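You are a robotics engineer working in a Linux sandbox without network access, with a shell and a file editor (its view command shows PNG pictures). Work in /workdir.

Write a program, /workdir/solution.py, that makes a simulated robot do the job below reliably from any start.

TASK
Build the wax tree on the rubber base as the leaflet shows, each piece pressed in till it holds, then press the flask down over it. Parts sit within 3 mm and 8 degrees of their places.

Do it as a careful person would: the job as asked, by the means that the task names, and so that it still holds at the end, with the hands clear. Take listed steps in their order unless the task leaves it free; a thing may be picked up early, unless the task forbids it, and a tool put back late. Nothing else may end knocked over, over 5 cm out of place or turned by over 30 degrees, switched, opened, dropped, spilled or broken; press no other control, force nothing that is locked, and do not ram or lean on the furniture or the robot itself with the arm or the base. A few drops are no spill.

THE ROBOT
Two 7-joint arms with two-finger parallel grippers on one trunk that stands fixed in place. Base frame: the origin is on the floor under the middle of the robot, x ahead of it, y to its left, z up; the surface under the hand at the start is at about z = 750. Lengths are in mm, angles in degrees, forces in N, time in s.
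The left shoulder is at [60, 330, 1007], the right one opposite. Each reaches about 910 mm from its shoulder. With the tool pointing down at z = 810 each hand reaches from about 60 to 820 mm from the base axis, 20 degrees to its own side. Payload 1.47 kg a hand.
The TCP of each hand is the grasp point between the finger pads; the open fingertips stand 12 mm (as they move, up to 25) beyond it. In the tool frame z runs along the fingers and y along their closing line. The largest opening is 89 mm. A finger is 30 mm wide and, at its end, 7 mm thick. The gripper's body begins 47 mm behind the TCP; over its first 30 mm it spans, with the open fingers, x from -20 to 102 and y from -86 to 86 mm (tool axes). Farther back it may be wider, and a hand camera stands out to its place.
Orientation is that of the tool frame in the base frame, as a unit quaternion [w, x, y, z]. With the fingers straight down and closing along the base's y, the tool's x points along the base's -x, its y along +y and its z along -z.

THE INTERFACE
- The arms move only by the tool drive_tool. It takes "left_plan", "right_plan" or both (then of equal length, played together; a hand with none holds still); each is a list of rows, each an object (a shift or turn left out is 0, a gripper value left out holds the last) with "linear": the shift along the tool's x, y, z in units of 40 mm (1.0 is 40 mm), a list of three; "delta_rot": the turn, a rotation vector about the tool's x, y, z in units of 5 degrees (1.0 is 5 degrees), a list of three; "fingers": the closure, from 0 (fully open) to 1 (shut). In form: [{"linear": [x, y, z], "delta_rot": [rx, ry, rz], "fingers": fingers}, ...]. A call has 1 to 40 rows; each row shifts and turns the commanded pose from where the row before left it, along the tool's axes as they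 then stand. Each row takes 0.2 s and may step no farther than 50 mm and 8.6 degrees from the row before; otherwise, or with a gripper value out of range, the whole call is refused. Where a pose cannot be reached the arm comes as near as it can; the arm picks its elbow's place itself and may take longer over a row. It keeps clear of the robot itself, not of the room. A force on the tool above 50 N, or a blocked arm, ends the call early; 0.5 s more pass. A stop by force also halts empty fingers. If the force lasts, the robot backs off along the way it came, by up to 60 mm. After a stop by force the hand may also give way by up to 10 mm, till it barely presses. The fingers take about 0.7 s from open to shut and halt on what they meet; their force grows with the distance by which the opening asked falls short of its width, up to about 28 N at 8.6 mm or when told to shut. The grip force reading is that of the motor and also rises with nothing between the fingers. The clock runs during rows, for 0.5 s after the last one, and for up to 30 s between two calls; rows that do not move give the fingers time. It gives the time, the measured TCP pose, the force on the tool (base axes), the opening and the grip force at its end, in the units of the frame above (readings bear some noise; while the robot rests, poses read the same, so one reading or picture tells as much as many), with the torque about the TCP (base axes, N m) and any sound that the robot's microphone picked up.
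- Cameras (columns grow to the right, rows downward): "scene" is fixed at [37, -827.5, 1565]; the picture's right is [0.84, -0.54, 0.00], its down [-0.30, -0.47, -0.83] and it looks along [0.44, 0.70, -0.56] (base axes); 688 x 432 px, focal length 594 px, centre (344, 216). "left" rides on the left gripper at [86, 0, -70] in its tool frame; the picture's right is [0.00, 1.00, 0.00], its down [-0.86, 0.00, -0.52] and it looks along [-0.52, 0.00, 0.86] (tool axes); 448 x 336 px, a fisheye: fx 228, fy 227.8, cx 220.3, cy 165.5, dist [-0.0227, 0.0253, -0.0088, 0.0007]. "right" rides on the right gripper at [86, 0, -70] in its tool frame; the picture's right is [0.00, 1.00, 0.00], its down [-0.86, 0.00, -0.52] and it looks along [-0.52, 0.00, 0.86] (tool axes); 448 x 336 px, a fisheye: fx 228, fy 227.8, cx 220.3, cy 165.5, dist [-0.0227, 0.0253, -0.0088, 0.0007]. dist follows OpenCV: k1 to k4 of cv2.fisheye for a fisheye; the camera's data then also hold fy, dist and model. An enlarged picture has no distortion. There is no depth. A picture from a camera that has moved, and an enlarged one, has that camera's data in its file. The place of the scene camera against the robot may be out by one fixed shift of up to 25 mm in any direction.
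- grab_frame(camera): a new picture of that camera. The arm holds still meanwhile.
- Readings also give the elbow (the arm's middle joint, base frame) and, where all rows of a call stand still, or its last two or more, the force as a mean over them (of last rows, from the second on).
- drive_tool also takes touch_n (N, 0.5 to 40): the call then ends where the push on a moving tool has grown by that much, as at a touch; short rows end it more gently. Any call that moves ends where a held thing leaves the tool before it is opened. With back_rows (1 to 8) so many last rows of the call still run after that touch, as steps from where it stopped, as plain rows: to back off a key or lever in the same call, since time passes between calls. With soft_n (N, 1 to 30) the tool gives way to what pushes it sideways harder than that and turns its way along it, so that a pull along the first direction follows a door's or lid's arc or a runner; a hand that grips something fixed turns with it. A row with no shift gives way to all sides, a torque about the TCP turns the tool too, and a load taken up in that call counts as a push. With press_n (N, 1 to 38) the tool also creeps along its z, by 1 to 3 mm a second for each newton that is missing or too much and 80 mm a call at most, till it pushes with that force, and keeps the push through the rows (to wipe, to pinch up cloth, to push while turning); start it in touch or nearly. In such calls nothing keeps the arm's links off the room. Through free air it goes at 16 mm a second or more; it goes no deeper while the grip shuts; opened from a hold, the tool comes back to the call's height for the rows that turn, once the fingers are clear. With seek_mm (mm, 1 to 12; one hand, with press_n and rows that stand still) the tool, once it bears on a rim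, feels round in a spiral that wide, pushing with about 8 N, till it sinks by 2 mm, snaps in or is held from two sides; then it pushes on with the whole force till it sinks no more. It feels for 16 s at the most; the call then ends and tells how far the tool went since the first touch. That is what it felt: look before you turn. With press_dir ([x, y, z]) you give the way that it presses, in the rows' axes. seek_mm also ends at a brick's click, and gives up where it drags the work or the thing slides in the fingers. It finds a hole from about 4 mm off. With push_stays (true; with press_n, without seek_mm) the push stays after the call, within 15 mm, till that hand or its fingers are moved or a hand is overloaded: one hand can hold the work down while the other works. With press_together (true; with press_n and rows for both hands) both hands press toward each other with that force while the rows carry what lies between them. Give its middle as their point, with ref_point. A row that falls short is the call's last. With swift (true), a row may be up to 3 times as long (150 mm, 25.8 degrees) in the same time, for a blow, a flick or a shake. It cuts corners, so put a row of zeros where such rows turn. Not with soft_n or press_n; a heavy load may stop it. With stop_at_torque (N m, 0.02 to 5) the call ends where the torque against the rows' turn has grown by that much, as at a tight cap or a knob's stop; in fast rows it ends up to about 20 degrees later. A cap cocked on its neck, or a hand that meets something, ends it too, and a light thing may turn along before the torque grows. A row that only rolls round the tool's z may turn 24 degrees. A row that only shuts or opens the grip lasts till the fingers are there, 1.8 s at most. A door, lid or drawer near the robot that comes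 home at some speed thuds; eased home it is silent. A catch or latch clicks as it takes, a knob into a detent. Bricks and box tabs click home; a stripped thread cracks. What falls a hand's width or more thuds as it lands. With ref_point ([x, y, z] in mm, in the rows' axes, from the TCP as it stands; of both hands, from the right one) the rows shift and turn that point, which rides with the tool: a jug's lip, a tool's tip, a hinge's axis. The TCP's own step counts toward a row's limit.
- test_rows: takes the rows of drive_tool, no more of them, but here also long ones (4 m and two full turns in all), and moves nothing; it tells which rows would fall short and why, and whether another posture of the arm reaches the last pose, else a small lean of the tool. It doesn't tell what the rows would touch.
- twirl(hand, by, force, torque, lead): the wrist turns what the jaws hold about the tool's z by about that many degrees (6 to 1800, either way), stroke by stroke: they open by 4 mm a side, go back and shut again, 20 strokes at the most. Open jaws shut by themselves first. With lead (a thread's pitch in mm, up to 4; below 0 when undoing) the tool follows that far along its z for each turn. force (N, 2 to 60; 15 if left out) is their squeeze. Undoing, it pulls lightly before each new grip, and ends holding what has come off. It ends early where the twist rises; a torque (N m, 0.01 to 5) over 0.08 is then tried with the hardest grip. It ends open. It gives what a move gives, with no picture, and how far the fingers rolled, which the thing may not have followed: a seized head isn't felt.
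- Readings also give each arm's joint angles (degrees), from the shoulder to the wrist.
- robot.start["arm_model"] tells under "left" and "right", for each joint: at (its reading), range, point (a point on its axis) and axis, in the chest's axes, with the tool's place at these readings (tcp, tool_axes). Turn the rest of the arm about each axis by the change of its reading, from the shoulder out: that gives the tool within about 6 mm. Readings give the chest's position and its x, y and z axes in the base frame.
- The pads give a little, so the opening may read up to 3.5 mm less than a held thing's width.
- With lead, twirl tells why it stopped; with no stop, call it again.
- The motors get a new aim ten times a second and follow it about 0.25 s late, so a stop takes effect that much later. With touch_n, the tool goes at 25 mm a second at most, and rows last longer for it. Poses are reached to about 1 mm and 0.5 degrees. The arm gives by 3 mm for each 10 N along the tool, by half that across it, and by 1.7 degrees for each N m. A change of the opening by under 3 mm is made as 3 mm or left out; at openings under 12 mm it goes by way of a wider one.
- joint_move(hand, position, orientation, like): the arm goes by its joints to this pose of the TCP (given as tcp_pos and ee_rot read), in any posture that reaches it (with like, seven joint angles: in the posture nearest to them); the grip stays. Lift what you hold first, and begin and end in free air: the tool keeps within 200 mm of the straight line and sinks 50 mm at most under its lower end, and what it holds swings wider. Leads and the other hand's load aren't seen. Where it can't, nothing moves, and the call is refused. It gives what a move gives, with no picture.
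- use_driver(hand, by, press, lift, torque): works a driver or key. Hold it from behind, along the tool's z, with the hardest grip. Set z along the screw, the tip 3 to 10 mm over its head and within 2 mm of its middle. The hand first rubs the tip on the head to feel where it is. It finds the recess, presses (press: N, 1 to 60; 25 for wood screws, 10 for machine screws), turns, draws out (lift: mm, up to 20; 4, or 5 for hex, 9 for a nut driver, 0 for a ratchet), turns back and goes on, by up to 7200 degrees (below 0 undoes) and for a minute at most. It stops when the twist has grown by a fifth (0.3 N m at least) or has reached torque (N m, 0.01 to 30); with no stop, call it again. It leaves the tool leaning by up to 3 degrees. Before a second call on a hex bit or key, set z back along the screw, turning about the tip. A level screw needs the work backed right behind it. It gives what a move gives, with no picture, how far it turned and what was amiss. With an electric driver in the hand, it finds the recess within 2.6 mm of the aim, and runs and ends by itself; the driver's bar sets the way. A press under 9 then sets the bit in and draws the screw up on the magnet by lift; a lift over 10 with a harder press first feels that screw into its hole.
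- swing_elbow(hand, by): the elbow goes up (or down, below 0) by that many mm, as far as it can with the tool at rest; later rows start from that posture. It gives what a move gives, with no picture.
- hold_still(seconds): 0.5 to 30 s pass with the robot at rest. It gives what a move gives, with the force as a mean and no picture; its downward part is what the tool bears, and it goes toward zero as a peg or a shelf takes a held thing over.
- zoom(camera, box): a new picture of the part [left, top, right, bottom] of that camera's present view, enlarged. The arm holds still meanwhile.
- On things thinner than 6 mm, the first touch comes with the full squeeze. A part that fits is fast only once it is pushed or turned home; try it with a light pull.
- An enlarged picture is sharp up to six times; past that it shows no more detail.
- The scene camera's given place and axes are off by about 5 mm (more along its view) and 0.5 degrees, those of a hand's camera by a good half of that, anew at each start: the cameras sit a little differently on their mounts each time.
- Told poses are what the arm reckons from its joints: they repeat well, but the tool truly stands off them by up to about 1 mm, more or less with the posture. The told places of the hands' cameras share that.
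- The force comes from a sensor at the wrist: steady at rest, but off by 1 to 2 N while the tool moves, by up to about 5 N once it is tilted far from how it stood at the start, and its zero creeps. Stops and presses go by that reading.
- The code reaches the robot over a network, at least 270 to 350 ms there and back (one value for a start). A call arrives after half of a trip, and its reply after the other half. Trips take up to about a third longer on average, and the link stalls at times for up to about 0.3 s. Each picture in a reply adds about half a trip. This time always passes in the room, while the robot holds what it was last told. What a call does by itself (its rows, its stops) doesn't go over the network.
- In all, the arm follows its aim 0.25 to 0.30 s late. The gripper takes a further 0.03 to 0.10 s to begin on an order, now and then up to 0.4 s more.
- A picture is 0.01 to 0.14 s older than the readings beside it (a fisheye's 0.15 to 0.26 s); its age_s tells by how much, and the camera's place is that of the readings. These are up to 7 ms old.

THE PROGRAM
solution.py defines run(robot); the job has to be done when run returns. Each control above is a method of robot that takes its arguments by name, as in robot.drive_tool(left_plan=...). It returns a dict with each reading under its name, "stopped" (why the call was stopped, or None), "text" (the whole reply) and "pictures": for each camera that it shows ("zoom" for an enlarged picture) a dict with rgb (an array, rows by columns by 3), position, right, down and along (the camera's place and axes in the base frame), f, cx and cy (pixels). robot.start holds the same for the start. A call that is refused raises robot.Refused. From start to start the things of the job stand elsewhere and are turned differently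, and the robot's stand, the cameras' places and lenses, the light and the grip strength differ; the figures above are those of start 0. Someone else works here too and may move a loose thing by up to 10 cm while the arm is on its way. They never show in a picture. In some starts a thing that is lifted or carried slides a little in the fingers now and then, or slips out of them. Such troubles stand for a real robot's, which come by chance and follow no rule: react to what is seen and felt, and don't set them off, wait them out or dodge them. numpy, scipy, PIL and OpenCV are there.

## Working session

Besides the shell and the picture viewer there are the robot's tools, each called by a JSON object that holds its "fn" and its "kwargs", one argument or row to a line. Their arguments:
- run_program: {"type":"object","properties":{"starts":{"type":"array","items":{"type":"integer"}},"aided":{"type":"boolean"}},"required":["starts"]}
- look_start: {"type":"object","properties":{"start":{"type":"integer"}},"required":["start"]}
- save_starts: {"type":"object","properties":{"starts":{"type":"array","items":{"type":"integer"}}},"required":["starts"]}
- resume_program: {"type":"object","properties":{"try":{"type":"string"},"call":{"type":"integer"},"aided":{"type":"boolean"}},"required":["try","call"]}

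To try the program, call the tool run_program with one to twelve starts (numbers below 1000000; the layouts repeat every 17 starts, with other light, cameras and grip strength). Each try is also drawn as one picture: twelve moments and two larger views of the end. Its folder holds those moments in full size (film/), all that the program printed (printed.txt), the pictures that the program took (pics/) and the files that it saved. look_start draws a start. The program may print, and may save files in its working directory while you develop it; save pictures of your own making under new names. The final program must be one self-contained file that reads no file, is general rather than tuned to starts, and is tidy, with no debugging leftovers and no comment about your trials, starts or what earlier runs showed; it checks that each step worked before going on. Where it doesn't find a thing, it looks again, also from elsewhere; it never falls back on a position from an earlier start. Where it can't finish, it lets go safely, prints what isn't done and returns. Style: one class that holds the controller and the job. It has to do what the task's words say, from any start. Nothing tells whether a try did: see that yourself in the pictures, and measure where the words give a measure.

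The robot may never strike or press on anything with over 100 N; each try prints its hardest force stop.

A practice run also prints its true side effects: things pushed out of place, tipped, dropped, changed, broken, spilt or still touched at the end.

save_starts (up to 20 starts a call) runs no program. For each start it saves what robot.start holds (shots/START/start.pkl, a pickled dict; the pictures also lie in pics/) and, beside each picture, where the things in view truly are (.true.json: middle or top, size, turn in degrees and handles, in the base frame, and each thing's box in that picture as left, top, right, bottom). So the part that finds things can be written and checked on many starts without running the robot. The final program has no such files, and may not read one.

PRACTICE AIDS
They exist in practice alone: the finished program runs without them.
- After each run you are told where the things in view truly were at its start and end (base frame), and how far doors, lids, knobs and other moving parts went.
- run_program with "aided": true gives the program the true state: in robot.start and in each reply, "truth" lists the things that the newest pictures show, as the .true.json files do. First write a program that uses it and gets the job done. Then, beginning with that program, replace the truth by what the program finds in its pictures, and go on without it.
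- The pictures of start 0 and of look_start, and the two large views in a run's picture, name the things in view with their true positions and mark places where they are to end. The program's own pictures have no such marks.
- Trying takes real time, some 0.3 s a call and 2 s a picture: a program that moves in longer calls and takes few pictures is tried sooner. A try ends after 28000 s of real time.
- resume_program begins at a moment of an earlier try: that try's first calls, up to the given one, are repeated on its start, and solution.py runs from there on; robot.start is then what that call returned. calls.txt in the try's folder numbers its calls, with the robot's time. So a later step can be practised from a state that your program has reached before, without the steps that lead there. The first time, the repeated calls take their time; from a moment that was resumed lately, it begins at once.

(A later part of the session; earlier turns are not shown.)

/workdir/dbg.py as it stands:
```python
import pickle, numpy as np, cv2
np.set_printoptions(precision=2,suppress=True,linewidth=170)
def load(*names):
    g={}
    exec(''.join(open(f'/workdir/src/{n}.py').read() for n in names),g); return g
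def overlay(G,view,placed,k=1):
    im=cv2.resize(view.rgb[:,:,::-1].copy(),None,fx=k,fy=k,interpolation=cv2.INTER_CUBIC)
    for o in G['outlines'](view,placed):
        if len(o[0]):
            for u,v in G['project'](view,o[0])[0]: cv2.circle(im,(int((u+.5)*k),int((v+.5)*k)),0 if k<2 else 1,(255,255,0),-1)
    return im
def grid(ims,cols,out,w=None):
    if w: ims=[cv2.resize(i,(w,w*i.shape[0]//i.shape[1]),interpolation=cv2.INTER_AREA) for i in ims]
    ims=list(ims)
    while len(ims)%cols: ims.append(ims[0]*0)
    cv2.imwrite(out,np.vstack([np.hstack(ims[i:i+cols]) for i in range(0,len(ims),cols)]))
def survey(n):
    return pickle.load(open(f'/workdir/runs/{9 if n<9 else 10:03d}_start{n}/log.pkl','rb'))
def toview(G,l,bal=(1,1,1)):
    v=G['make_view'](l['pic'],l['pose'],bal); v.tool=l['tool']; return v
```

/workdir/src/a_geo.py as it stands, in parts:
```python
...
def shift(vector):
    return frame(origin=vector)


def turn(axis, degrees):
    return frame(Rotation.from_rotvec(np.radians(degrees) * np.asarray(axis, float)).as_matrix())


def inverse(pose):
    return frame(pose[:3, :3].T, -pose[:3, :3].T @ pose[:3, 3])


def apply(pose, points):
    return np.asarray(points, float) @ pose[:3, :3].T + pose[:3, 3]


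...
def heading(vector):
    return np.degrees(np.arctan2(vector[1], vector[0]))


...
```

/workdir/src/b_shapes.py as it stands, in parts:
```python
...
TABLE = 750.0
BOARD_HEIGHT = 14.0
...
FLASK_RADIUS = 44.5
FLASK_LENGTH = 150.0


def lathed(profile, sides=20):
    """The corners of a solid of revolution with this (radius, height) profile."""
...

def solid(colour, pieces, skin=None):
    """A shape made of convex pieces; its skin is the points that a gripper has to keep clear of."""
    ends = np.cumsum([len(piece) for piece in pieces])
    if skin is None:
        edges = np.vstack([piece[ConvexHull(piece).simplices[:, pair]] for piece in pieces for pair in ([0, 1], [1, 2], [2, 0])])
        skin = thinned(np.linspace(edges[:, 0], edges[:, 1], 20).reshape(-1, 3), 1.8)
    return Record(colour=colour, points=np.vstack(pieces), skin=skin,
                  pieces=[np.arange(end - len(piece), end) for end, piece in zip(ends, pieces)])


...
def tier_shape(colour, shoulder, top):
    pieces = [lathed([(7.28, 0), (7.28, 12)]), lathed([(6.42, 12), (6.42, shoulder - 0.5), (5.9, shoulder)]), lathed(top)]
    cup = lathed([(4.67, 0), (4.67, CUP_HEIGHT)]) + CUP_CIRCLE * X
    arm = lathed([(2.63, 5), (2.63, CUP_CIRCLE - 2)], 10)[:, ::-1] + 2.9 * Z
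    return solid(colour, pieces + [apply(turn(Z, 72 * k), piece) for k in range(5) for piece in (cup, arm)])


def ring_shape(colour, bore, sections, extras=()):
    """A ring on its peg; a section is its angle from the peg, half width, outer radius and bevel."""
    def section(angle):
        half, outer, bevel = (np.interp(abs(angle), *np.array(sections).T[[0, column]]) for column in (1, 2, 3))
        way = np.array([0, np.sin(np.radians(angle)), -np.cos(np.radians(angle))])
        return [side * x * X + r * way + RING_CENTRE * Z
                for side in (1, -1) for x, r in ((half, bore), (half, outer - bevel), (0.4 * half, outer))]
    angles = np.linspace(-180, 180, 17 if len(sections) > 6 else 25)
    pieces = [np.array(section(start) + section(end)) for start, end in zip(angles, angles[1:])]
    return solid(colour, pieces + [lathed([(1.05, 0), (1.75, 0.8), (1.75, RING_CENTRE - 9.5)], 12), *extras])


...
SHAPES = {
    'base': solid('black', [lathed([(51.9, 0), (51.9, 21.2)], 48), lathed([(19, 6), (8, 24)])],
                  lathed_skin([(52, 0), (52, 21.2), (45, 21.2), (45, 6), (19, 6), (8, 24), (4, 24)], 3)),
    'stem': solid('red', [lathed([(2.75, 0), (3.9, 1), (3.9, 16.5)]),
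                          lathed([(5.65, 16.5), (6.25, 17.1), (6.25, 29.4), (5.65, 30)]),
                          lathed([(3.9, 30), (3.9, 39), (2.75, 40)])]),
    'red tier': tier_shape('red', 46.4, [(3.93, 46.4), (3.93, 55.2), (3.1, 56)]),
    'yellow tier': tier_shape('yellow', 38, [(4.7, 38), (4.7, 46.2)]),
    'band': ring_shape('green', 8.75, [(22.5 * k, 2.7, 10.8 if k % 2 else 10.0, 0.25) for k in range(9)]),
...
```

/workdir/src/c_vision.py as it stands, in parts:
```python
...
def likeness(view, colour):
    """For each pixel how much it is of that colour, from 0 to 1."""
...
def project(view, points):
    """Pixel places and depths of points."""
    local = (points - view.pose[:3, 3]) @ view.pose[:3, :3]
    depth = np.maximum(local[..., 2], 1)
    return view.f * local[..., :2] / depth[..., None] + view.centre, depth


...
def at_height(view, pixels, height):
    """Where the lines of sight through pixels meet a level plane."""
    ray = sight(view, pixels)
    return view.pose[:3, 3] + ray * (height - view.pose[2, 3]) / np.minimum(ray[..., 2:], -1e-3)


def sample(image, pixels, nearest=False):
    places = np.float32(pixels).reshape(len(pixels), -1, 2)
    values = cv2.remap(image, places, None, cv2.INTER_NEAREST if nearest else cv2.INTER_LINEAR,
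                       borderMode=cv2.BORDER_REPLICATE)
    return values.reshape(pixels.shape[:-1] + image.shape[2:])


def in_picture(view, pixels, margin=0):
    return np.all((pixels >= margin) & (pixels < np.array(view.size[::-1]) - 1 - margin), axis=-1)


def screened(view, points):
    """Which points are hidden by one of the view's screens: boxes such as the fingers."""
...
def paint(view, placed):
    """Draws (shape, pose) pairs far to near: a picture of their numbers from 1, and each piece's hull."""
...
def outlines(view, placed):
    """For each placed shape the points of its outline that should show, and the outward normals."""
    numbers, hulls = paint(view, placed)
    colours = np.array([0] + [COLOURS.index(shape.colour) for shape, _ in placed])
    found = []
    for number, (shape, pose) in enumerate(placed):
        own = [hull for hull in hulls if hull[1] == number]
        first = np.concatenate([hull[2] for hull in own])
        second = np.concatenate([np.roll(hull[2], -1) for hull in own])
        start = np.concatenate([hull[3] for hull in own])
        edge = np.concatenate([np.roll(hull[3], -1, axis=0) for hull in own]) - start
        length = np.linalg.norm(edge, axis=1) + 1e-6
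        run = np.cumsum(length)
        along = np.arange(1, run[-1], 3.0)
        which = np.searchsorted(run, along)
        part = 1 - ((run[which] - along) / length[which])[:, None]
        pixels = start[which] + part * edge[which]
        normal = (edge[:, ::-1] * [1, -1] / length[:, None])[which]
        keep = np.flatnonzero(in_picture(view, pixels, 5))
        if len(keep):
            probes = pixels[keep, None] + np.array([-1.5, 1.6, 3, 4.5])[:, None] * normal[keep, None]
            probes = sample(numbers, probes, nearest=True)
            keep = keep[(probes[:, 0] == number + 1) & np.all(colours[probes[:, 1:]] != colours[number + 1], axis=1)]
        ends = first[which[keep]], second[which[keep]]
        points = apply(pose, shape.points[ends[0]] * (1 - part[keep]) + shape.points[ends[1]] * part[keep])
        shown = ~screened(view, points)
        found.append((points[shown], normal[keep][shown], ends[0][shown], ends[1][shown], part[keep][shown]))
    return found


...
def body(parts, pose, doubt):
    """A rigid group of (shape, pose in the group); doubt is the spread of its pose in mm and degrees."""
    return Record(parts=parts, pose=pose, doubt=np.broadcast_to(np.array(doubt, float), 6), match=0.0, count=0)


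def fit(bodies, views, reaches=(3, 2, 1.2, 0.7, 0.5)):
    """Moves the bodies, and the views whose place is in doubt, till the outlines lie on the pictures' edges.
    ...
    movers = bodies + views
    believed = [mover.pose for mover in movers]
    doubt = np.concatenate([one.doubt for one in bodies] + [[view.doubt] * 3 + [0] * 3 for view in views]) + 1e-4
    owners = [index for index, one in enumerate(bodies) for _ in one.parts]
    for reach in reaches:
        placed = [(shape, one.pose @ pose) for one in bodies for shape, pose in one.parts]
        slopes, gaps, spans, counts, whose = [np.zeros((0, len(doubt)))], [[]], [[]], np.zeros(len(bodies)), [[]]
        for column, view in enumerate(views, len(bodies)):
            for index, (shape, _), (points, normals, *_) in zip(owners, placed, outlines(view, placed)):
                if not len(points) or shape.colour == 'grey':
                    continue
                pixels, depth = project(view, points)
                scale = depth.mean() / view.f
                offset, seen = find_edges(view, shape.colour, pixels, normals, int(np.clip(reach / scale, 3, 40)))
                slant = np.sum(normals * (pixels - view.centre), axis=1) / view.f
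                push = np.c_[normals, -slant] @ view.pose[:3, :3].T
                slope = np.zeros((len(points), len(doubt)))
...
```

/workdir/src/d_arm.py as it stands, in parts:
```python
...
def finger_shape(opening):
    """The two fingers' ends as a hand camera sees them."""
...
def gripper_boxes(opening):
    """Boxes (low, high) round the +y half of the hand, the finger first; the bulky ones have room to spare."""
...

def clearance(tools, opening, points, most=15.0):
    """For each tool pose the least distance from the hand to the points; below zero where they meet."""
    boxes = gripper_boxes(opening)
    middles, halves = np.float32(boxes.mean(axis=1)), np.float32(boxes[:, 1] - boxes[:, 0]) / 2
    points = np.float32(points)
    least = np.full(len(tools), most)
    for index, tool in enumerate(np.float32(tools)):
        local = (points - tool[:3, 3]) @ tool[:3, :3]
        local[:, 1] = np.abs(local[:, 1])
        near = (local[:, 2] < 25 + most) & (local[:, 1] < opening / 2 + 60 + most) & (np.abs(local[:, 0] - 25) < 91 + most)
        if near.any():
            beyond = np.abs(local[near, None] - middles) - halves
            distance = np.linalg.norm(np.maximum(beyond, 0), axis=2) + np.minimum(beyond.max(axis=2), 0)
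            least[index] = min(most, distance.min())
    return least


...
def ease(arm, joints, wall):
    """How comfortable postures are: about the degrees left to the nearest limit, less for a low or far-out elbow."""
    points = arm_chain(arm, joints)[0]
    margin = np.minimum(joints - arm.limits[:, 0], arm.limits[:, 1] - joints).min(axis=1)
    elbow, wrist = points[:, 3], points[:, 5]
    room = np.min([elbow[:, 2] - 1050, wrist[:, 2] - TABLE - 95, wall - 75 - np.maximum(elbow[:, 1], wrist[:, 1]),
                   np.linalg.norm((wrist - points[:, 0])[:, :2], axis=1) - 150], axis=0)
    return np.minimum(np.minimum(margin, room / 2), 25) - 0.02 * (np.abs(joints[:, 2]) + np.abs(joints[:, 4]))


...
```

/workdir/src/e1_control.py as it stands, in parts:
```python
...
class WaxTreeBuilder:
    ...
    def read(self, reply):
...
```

{"fn": "run_program", "kwargs": {
  "starts": [4],
  "aided": true
}}

```text
start 4: the program ran to its end; ended at 19 s after 7 calls; force stops 0; side effects: none; picture: runs/011_start4/film.png
truly, at the start (base frame, mm): rubber sprue base middle [628.0, 33.0, 762.0], turned -95.0 degrees; wax stem middle [429.0, 141.0, 756.0], turned -71.0 degrees; red wax tier middle [416.0, 213.0, 778.0], turned 101.0 degrees; wax band middle [488.0, -70.0, 772.0], turned -95.0 degrees; wax band middle [523.0, -122.0, 772.0], turned -95.0 degrees; wax band middle [568.0, -78.0, 772.0], turned -95.0 degrees; wax band middle [603.0, -129.0, 772.0], turned -95.0 degrees; wax band middle [647.0, -85.0, 772.0], turned -95.0 degrees; yellow wax tier middle [659.0, 360.0, 778.0], turned 12.0 degrees; wax signet middle [432.0, 62.0, 753.0], turned -54.0 degrees; wax signet middle [517.0, 113.0, 753.0], turned 95.0 degrees; wax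 signet middle [537.0, 11.0, 753.0], turned -30.0 degrees; wax signet middle [461.0, -268.0, 753.0], turned -35.0 degrees; wax signet middle [736.0, 98.0, 753.0], turned 84.0 degrees; wax dome middle [473.0, -196.0, 754.0], turned 137.0 degrees; perforated flask middle [650.0, -259.0, 794.0], turned -138.0 degrees
truly, at the end (base frame, mm): rubber sprue base middle [628.0, 33.0, 762.0], turned -95.0 degrees; wax stem middle [429.0, 141.0, 756.0], turned -71.0 degrees; red wax tier middle [416.0, 213.0, 778.0], turned 101.0 degrees; wax band middle [488.0, -70.0, 772.0], turned -95.0 degrees; wax band middle [523.0, -122.0, 772.0], turned -95.0 degrees; wax band middle [568.0, -78.0, 772.0], turned -95.0 degrees; wax band middle [603.0, -129.0, 772.0], turned -95.0 degrees; wax band middle [647.0, -85.0, 772.0], turned -95.0 degrees; yellow wax tier middle [659.0, 360.0, 778.0], turned 12.0 degrees; wax signet middle [432.0, 62.0, 753.0], turned -54.0 degrees; wax signet middle [517.0, 113.0, 753.0], turned 95.0 degrees; wax signet middle [537.0, 11.0, 753.0], turned -30.0 degrees; wax signet middle [461.0, -268.0, 753.0], turned -35.0 degrees; wax signet middle [736.0, 98.0, 753.0], turned 84.0 degrees; wax dome middle [473.0, -196.0, 754.0], turned 137.0 degrees; perforated flask middle [650.0, -259.0, 794.0], turned -138.0 degrees
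None [33.8, 367.0, 1301.1] [44.6, -18.6, -8.2, 118.4, -2.7, 80.1, -142.8] [375.5, 111.2, 1071.7] [0.1, 0.1, 0.1]
None [9.0, 369.0, 1298.1] [39.0, -22.6, 1.8, 139.8, -12.2, 50.7, 47.5] [386.1, 90.0, 988.3] [0.1, 0.1, 0.0]
None [127.0, 296.0, 1295.0] [28.1, 4.4, -1.3, 122.0, -34.3, 26.8, 54.0] [588.5, 90.7, 973.5] [-0.2, 0.1, 0.0]
None [76.9, 346.2, 1304.1] [19.9, -7.2, -23.6, 138.4, -1.5, 13.9, -3.1] [586.2, 359.9, 972.6] [0.1, 0.1, 0.0]
stopped in row 4 (left hand): the arm was blocked; the commanded pose is now the measured one [11.2, 367.1, 1298.0] [18.3, -20.6, -22.7, 145.6, -12.6, 25.4, 4.8] [518.5, 358.8, 978.3] [0.0, 0.0, -0.1]
time_s: 18.4
left_tcp_pos: [518.5, 358.8, 978.3]
left_ee_rot: [0.0, 0.969, -0.001, 0.247]
left_contact_force: [0.0, 0.0, -0.1]
left_moment: [-0.01, 0.01, -0.01]
left_opening: 88.9
left_grasp_force: 0.1
left_joint angles: [18.3, -20.6, -22.7, 145.6, -12.6, 25.4, 4.8]
left_elbow: [11.2, 367.1, 1298.0]
right_tcp_pos: [329.8, -370.0, 1014.9]
right_ee_rot: [0.003, 1.0, 0.004, -0.001]
right_contact_force: [-0.1, 0.0, 0.1]
right_moment: [0.0, -0.02, 0.01]
right_opening: 88.9
right_grasp_force: 0.0
right_joint angles: [37.5, -51.0, -31.9, 142.6, -24.6, 84.5, 18.3]
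right_elbow: [-82.0, -474.0, 1225.8]

[[[  60.1  329.9 1006.9]
  [  60.1  329.9 1006.9]
  [ -37.8  362.3 1281.2]
  [  11.6  367.3 1298.2]
  [ 333.7  365.3 1158.3]
  [ 333.7  365.3 1158.3]
  [ 446.6  358.7 1109.3]]]
```

```bash
cd /workdir
python3 - <<'E'
s=open('/workdir/src/c_vision.py').read()
s=s.replace("""        found.append((points[shown], normal[keep][shown], ends[0][shown], ends[1][shown], part[keep][shown]))""","""        found.append((points[shown], normal[keep][shown]))""")
s=s.replace("(points, normals, *_)","(points, normals)")
open('/workdir/src/c_vision.py','w').write(s)
s=open('/workdir/src/d_arm.py').read()
s=s.replace('''def clearance(''','''def hand_screens(tool, opening, margin):
    """The fingers and the gripper's body, as boxes that hide what lies behind them."""
    return [(tool, np.minimum(*box * side) - margin, np.maximum(*box * side) + margin)
            for box in gripper_boxes(opening)[:7] for side in ([1, 1, 1], [1, -1, 1])]


def clearance(''')
s=s.replace('''    room = np.min([elbow[:, 2] - 1050, wrist[:, 2] - TABLE - 95, wall - 75 - np.maximum(elbow[:, 1], wrist[:, 1]),
''','''    room = np.min([elbow[:, 2] - 1050, wrist[:, 2] - TABLE - 95, wall - 135 - elbow[:, 1], wall - 95 - wrist[:, 1],
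''')
open('/workdir/src/d_arm.py','w').write(s)
E
cat > src/c_vision2.py <<'E'
# ---------------------------------------------------------------- finding things

# How each kind of thing can lie: its tilt, and the height of what it rests on.
RESTING = {'base': [(0, 0)], 'stem': [(90, 0)], 'signet': [(85, 0)], 'dome': [(82, 0)], 'band': [(0, 5), (88, 0)],
           'red tier': [(0, 0), (0, BOARD_HEIGHT), (-110, 0)], 'yellow tier': [(0, 0), (0, BOARD_HEIGHT), (-114, 0)]}


def pixel_grid(view, spacing=1):
    rows, columns = np.mgrid[:view.size[0]:spacing, :view.size[1]:spacing]
    return np.dstack([columns, rows]) + (spacing - 1) / 2


def open_pixels(view):
    """Which pixels are not covered by the view's screens."""
    spots = at_height(view, pixel_grid(view, 4), TABLE + 10)
    hidden = screened(view, spots.reshape(-1, 3)).reshape(spots.shape[:2])
    return cv2.resize(np.uint8(hidden), view.size[::-1], interpolation=cv2.INTER_NEAREST) == 0


def middle(thing):
    return apply(thing.pose, thing.shape.middle)


def laid(kind, spot, yaw, tilt, support=0):
    """The pose of a thing that rests with its middle over a spot."""
    pose = turn(Z, yaw) @ turn(Y, tilt)
    shape = SHAPES[kind]
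    return shift([*(spot - apply(pose, shape.middle))[:2], TABLE + support - apply(pose, shape.points)[:, 2].min()]) @ pose


def thing_at(kind, pose, doubt):
    return Record(kind=kind, shape=SHAPES[kind], score=0.0, **vars(body([(SHAPES[kind], np.eye(4))], pose, doubt)))


def patches(view, colour, free):
    """The connected patches of a colour that are large enough to be a part, as masks."""
    coloured = (likeness(view, colour) > 0.3) & free
    count, labels, stats, centres = cv2.connectedComponentsWithStats(cv2.dilate(np.uint8(coloured), np.ones((3, 3))))
    scale = project(view, at_height(view, centres, TABLE))[1] / view.f
    least, most = (4000, 16000) if colour == 'black' else (70, 4000)
    return [coloured & (labels == label) for label in range(1, count) if least < stats[label, 4] * scale[label] ** 2 < most]


def recognise(view, colour, patch, free):
    """The thing of that colour whose silhouette best explains a patch of the picture, with its score."""
    def centre(mask):
        return np.argwhere(mask).mean(axis=0)[::-1] if mask.any() else view.centre

    def overlap(mask):
        return np.sum(mask & patch) / np.sum((mask & free) | patch)

    guesses, seen = [], centre(patch)
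    for kind in (kind for kind in RESTING if SHAPES[kind].colour == colour):
        shape = SHAPES[kind]
        for tilt, support in RESTING[kind]:
            height = apply(laid(kind, seen @ np.eye(2, 3), 0, tilt, support), shape.middle)[2]
            spot = at_height(view, seen, height)
            for yaw in np.arange(0, 360 if tilt else shape.period, 15):
                pose = laid(kind, spot, yaw, tilt, support)
                mask = paint(view, [(shape, pose)])[0]
                slide = seen - centre(mask)
                mask = np.roll(mask, np.int32(np.round(slide)), axis=(1, 0)) > 0
                guesses.append((overlap(mask), kind, tilt, shift(at_height(view, seen + slide, height) - spot) @ pose))
    things = []
    for _, kind, tilt, pose in sorted(guesses, key=lambda guess: -guess[0])[:4]:
        lean = 0.1 if kind == 'base' else 15 if 'tier' in kind else 4
        thing = thing_at(kind, pose, (5, 5, lean / 4, lean, lean, 15))
        fit([thing], [view], (5, 4, 3, 2, 1.2))
        thing.score = overlap(paint(view, [(thing.shape, thing.pose)])[0] > 0) * thing.match
        things.append(thing)
    return max(things, key=lambda thing: thing.score)


def edge_field(view):
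    """For each pixel how much of an edge it is on, and that edge's direction as a doubled angle."""
    tone = np.dstack([np.log(view.light + 20), 4 * view.hue])
    across, down = (cv2.Sobel(tone, cv2.CV_32F, *order, scale=1 / 8) for order in ((1, 0), (0, 1)))
    field = np.dstack([(across ** 2 + down ** 2).sum(axis=2), (across ** 2 - down ** 2).sum(axis=2), 2 * (across * down).sum(axis=2)])
    return np.float32(field / (field[..., :1] + 0.02 ** 2) * open_pixels(view)[..., None])


def flask_scores(view, field, poses):
    """How well each pose of the flask fits: edges along its rims and sides, holes between two plain bands."""
    eye = np.einsum('nij,ni->nj', poses[:, :3, :3], view.pose[:3, 3] - poses[:, :3, 3])
    bearing = np.arctan2(eye[:, 1], eye[:, 0])[:, None]
    spread = np.arccos(FLASK_RADIUS / np.maximum(np.hypot(eye[:, 0], eye[:, 1]), FLASK_RADIUS + 1))[:, None]

    def pixels(angle, height, radius=FLASK_RADIUS):
        local = np.stack(np.broadcast_arrays(radius * np.cos(angle), radius * np.sin(angle), height), axis=-1)
        return project(view, local @ poses[:, :3, :3].transpose(0, 2, 1) + poses[:, None, :3, 3])[0]

    def edge(start, end):
        way = (end - start) @ np.array([1, 1j])
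        way = -(way / (np.abs(way) + 1e-9)) ** 2
        values = sample(field, start) * in_picture(view, start)[..., None]
        return (values[..., 1] * way.real + values[..., 2] * way.imag).mean(axis=1)

    def rough(heights):
        places = np.hstack([pixels(near[:, 2:-2:3], height) for height in heights])
        return (sample(field, places)[..., 0] * in_picture(view, places)).mean(axis=1)

    near = bearing + spread * np.linspace(-0.95, 0.95, 24)
    far = bearing + np.pi + (np.pi - spread) * np.linspace(-0.95, 0.95, 24)
    along = np.linspace(2, FLASK_LENGTH - 2, 24)
    score = sum(edge(pixels(bearing + side * spread, along), pixels(bearing + side * spread, along + 1)) for side in (1, -1))
    for end, band, faces in ((0, FLASK_BAND, eye[:, 2] < 0), (FLASK_LENGTH, FLASK_LENGTH - FLASK_BAND, eye[:, 2] > FLASK_LENGTH)):
        score += edge(pixels(near, end), pixels(near + 0.01, end)) + 0.5 * edge(pixels(near, band), pixels(near + 0.01, band))
        score += faces * edge(pixels(far, end), pixels(far + 0.01, end))
        score -= 0.5 * rough([(end + band) / 2])
    return (score + rough(np.linspace(32, FLASK_LENGTH - 32, 9))) / 6


def fit_flask(view, field, pose, doubt, rounds=8):
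    """Narrows a cloud of poses, spread by doubt about the flask's middle, down to the one that fits best."""
    random, mean, spread = np.random.default_rng(0), np.zeros(6), np.diag(np.square(doubt) + 1e-9)
    centred = pose @ shift(SHAPES['flask'].middle)
    scale = project(view, centred[:3, 3])[1] / view.f
    for _ in range(rounds):
        changes = random.multivariate_normal(mean, spread, 400)
        poses = np.tile(centred, (len(changes), 1, 1))
        poses[:, :3, :3] = Rotation.from_rotvec(changes[:, 3:], degrees=True).as_matrix() @ pose[:3, :3]
        poses[:, :3, 3] += changes[:, :3] - poses[:, :3, :3] @ SHAPES['flask'].middle
        blur = np.clip(0.2 * np.sqrt(np.trace(spread)) / scale, 0.7, 6)
        scores = flask_scores(view, cv2.GaussianBlur(field, (0, 0), blur), poses)
        best = np.argsort(-scores)[:30]
        spread = np.cov((changes[best] - changes[best[0]]).T) + 0.1 * spread
        mean = changes[best].mean(axis=0)
    flask = thing_at('flask', poses[best[0]], doubt)
    flask.score = scores[best[0]]
    return flask


def find_flask(view):
    """The flask, lying or standing, at the roughest grey patch of the picture that fits it best."""
    field = edge_field(view)
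    scale = (view.pose[2, 3] - TABLE - 70) / view.f
    plain = cv2.erode(np.float32((likeness(view, 'grey') > 0.4) & (view.light > 0.25 * np.median(view.light))), np.ones((3, 3)))
    roughness = cv2.GaussianBlur(field[..., 0] * plain, (0, 0), 22 / scale)
    peaks = np.argwhere((roughness == cv2.dilate(roughness, np.ones((31, 31)))) & (roughness > 0.3 * roughness.max()))
    flasks = []
    for peak in sorted(peaks, key=lambda peak: -roughness[tuple(peak)])[:2]:
        spot = at_height(view, peak[::-1], TABLE + 70)
        spot += 25 * (spot - view.pose[:3, 3]) / np.linalg.norm(spot - view.pose[:3, 3])
        flasks += [fit_flask(view, field, laid('flask', spot, yaw, 90), (12, 12, 0, 0, 0, 12)) for yaw in range(0, 180, 30)]
        flasks.append(fit_flask(view, field, laid('flask', spot, 0, 0), (20, 20, 0, 0, 0, 0)))
    return max(flasks, key=lambda flask: flask.score, default=None)


def brightness_steps(views, spots, way):
    """How much brighter the table plane looks just beyond each spot than just before it."""
    total, count = 0, 0
    for view in views:
        before, beyond = (project(view, spots + reach * way)[0] for reach in (-4, 5))
        free = np.float32(open_pixels(view))
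        shown = np.prod([in_picture(view, pixels) * sample(free, pixels) for pixels in (before, beyond)], axis=0)
        total += shown * np.clip(np.log((sample(view.light, beyond) + 5) / (sample(view.light, before) + 5)), -0.3, 0.3)
        count += shown
    return total / np.maximum(count, 1)


def find_leaflet(views):
    """The pose of the middle of the leaflet's lower edge, x pointing into it; None where it doesn't show."""
    best, found = 0.08, None
    depths, sides = np.arange(520, 1000, 3.0), np.arange(-500, 800, 5.0)
    for yaw in range(-30, 31):
        spots = apply(turn(Z, yaw), np.dstack(np.broadcast_arrays(depths[:, None], sides, TABLE)))
        steps = cv2.blur(np.float32(brightness_steps(views, spots, turn(Z, yaw)[:3, 0])), (int(LEAFLET_WIDTH / 5), 1),
                         borderType=cv2.BORDER_CONSTANT)
        if steps.max() > best:
            best, found = steps.max(), shift(spots.reshape(-1, 3)[steps.argmax()]) @ turn(Z, yaw)
    return found


def find_wall(views):
    """The y of the table's left edge, where the wall stands, or of as much of the table as shows."""
    sides = np.arange(440, 640, 2.0)
    spots = np.dstack(np.broadcast_arrays(np.arange(500, 880, 5.0), sides[:, None], TABLE))
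    steps = np.median(brightness_steps(views, spots, Y), axis=1)
    return sides[steps.argmax()] - 4 if steps.max() > 0.08 else sides[-1]


E
python3 - <<'E'
s=open('/workdir/src/b_shapes.py').read()
s=s.replace("FLASK_LENGTH = 150.0\n","FLASK_LENGTH = 150.0\nFLASK_BAND = 22.0\nLEAFLET_WIDTH = 420.0\n")
s=s.replace('''def solid(colour, pieces, skin=None):
    """A shape made of convex pieces; its skin is the points that a gripper has to keep clear of."""''','''def solid(colour, pieces, skin=None, period=1):
    """A shape made of convex pieces, the same after each period of turn; a gripper has to keep clear of its skin."""''')
s=s.replace('''    return Record(colour=colour, points=np.vstack(pieces), skin=skin,
''','''    return Record(colour=colour, points=np.vstack(pieces), skin=skin, period=period, middle=np.vstack(pieces)[:, 2].max() / 2 * Z,
''')
s=s.replace("for piece in (cup, arm)])","for piece in (cup, arm)], period=72)")
s=s.replace("RING_CENTRE - 9.5)], 12), *extras])","RING_CENTRE - 9.5)], 12), *extras], period=180)")
open('/workdir/src/b_shapes.py','w').write(s)
E
cat >> dbg.py <<'E'
import glob,json
def loadall():
    g={}
    exec(''.join(open(f).read() for f in sorted(glob.glob('/workdir/src/*.py'))),g); return g
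def truths(n):
    T=[]
    for l in survey(n):
        for t in l['truth']:
            if not any(t['name']==u['name'] and t['centre']==u['centre'] for u in T): T.append(t)
    return T
E
cat > t_leaf.py <<'E'
from dbg import *
import time
G=loadall(); globals().update(G)
def views_of(n):
    L=survey(n); bal={}; mount={}
    for l in L:
        if l['name']=='survey' and l['pose'][0,3]>600 and l['hand'] not in bal:
            v=toview(G,l); v.screens=hand_screens(v.tool,88.8,3)
            P=at_height(v,pixel_grid(v),750); m=(P[...,0]>490)&(P[...,0]<670)&open_pixels(v)
            h=np.median(v.hue[m],axis=0); bal[l['hand']]=1/3/np.array([h[0],1-h.sum(),h[1]])
    for l in L:
        if l['name']=='fingers':
            v=toview(G,l,bal[l['hand']]); v.doubt=3; p0=v.pose
            b=body([(finger_shape(l['opening']),np.eye(4))],v.tool,0); fit([b],[v],(4,3,2,1.2,.7,.5))
            mount[l['hand']]=inverse(p0)@v.pose; l['m']=(b.match,mount[l['hand']][:3,3])
    out=[]
    for l in L:
        v=toview(G,l,bal[l['hand']]); v.pose=v.pose@mount[l['hand']]; v.screens=hand_screens(v.tool,l['opening'],1.5); v.l=l; out.append(v)
    return out
if __name__=='__main__':
  res={}
  for n in range(17):
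    V=views_of(n); W=[v for v in V if v.l['name']=='survey']
    t=time.time(); p=find_leaflet(W); w=find_wall(W); res[n]=p
    print(n,[(round(v.l['m'][0],2),v.l['m'][1]) for v in V if 'm' in v.l],p[:2,3],round(heading(p[:3,0])),w,round(time.time()-t,1))
  pickle.dump(res,open('leaf.pkl','wb'))
E
python3 t_leaf.py
```

```text
0 [(np.float64(0.81), array([-0.28, -2.06,  4.43])), (np.float64(0.65), array([1.52, 0.48, 3.57]))] [754.79  76.39] 2 584.0 9.3
1 [(np.float64(0.64), array([-2.1 ,  2.08,  1.81])), (np.float64(0.58), array([ 1.74, -1.34, -1.39]))] [790.14 267.74] 2 584.0 8.9
2 [(np.float64(0.71), array([-1.39,  0.49,  3.12])), (np.float64(0.7), array([1.13, 2.34, 5.53]))] [851.06 300.32] 5 460.0 8.8
3 [(np.float64(0.75), array([-0.01,  1.25,  6.57])), (np.float64(0.67), array([3.22, 1.63, 1.63]))] [755.07 258.95] 7 634.0 8.9
4 [(np.float64(0.71), array([-0.06,  3.38,  7.12])), (np.float64(0.63), array([2.16, 1.23, 4.25]))] [804.89 124.02] 7 486.0 8.7
5 [(np.float64(0.74), array([ 2.53, -1.13,  3.44])), (np.float64(0.69), array([0.74, 0.57, 1.23]))] [812.92  69.2 ] 1 586.0 8.8
6 [(np.float64(0.8), array([0.15, 0.89, 8.18])), (np.float64(0.58), array([-0.3 ,  1.02,  6.35]))] [853.14 124.9 ] 7 536.0 9.5
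7 [(np.float64(0.57), array([-1.77,  2.81,  6.64])), (np.float64(0.65), array([1.04, 1.74, 3.24]))] [717.88 166.07] -11 638.0 9.5
8 [(np.float64(0.49), array([-3.33,  3.67,  5.97])), (np.float64(0.8), array([-1.85, -2.71,  4.06]))] [798.33 180.26] 5 532.0 9.0
9 [(np.float64(0.65), array([-0.88,  3.  ,  5.96])), (np.float64(0.41), array([2.55, 2.32, 3.29]))] [760. 190.] 0 588.0 8.9
10 [(np.float64(0.79), array([-4.  , -2.03,  3.34])), (np.float64(0.64), array([ 2.33, -0.9 , -0.23]))] [909.88  33.55] 4 534.0 8.8
11 [(np.float64(0.68), array([-2.05, -2.6 ,  0.27])), (np.float64(0.66), array([-1.28,  3.93,  5.73]))] [675.73 273.53] -4 634.0 9.1
12 [(np.float64(0.63), array([-0.52,  4.7 , -0.43])), (np.float64(0.59), array([ 2.06, -0.5 ,  0.44]))] [727.38 106.  ] 4 534.0 8.7
13 [(np.float64(0.78), array([-3.68, -0.63,  5.67])), (np.float64(0.65), array([-2.99,  0.07,  1.87]))] [850.81 110.92] -4 634.0 9.1
14 [(np.float64(0.72), array([-1.  ,  0.8 ,  6.46])), (np.float64(0.65), array([-0.81,  2.53,  3.98]))] [815.85 157.91] 3 582.0 9.1
15 [(np.float64(0.77), array([-1.87, -1.48,  3.35])), (np.float64(0.77), array([ 0.19, -0.3 ,  4.25]))] [715. 145.] 0 536.0 9.2
16 [(np.float64(0.64), array([1.9 , 2.09, 0.31])), (np.float64(0.56), array([1.54, 1.31, 4.48]))] [757.36 193.3 ] 4 536.0 9.5
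```

```bash
cd /workdir; python3 - <<'E'
from t_leaf import *
ims=[]
for n in (3,6,9,8):
    for v in views_of(n):
        if v.l['name']=='fingers':
            v.screens=[]; print(v.l['opening'],v.f)
            ims.append(overlay(G,v,[(finger_shape(v.l['opening']),v.tool)],1))
grid(ims,4,'v/a.png')
E
cat fingerfit.py | head -50
```

```text
19.6 677.1
19.6 677.1
19.6 677.1
19.6 677.1
19.6 677.1
19.6 677.1
20.4 677.1
19.6 677.1
from shapelib import *
m=pickle.load(open('m3.pkl','rb'))
def tip(w): return np.sqrt(55**2-(w/2-8.93)**2)-30.04
def fing(p,w):
    P=[]; a=np.radians(np.arange(0,91,22.5))
    def slab(hw,r,z1,z0,y0,y1):
        pts=[(s*(hw-r+r*np.cos(t)),z1-r+r*np.sin(t)) for s in(1,-1) for t in a]+[(hw,z0),(-hw,z0)]
        return np.array([(x,y,z) for x,z in pts for y in(y0,y1)])
    t=tip(w)
    for s in (1,-1):
        P.append(slab(p['hw'],p['r'],t+p['dz'],t-45,w/2+p['y1'],w/2+p['y2'])*[1,s,1])
        P.append(slab(p['hp'],p['r'],t+p['dp'],t-45,w/2+p['y0'],w/2+p['y1'])*[1,s,1])
        P.append(slab(p['hr'],p['hr'],t+p['dr'],t-45,w/2+p['y2'],w/2+p['y3'])*[1,s,1])
    return mk('black',P)
p=dict(hw=16,r=4,dz=0,y0=0,y1=2,y2=6.5,hp=15,dp=-.8,hr=8,dr=-5,y3=11.5); keys=list(p); p0=dict(p)
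sh=np.zeros(3)
for it in range(12):
    A=[];B=[]
    for e in L[:4]:
        v=V(e); pp,R=e['pose']; v.pose=inverse(frame(R,pp))@v.pose@nudged(np.eye(4),m); w=e['opening']; v.pose[1,3]+=sh[1]
        s=fing(p,w); dP=[(fing({**p,k:p[k]+.01},w).points-s.points)/.01 for k in keys]
        pts,nr,i0,i1,pa=outlines(v,[(s,np.eye(4))])[0]; px,dep=project(v,pts)
        off,seen=find_edges(v,'black',px,nr,12 if it<4 else 4); seen&=pts[:,2]>tip(w)-22
        push=np.c_[nr,-np.sum(nr*(px-v.centre),1)/v.f]@v.pose[:3,:3].T
        A.append(np.array([np.sum((d[i0]*(1-pa)+d[i1]*pa)*push,1) for d in dP]+[-push[:,1]]).T[seen]); B.append((off*dep/v.f)[seen])
    A=np.vstack(A);B=np.concatenate(B); wt=1/(1+(B/(1 if it<4 else .2))**2)/.3**2
    x=np.linalg.solve((A.T*wt)@A+np.eye(len(keys)+1),(A.T*wt)@B-np.array([p[k]-p0[k] for k in keys]+[0]))
    for k,d in zip(keys,x): p[k]+=d
    sh[1]+=x[-1]
print({k:round(float(v),2) for k,v in p.items()},np.median(abs(B)),sh)
ims=[]
for e in L[1:4]:
    v=V(e); pp,R=e['pose']; v.pose=inverse(frame(R,pp))@v.pose@nudged(np.eye(4),m); v.pose[1,3]+=sh[1]
    v.rgb=np.uint8(255*(v.rgb/255.)**.5)
    ims.append(overlay(G,v,[(fing(p,e['opening']),np.eye(4))],2)[:560,150:750])
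grid(ims,3,'v/a.png')
```

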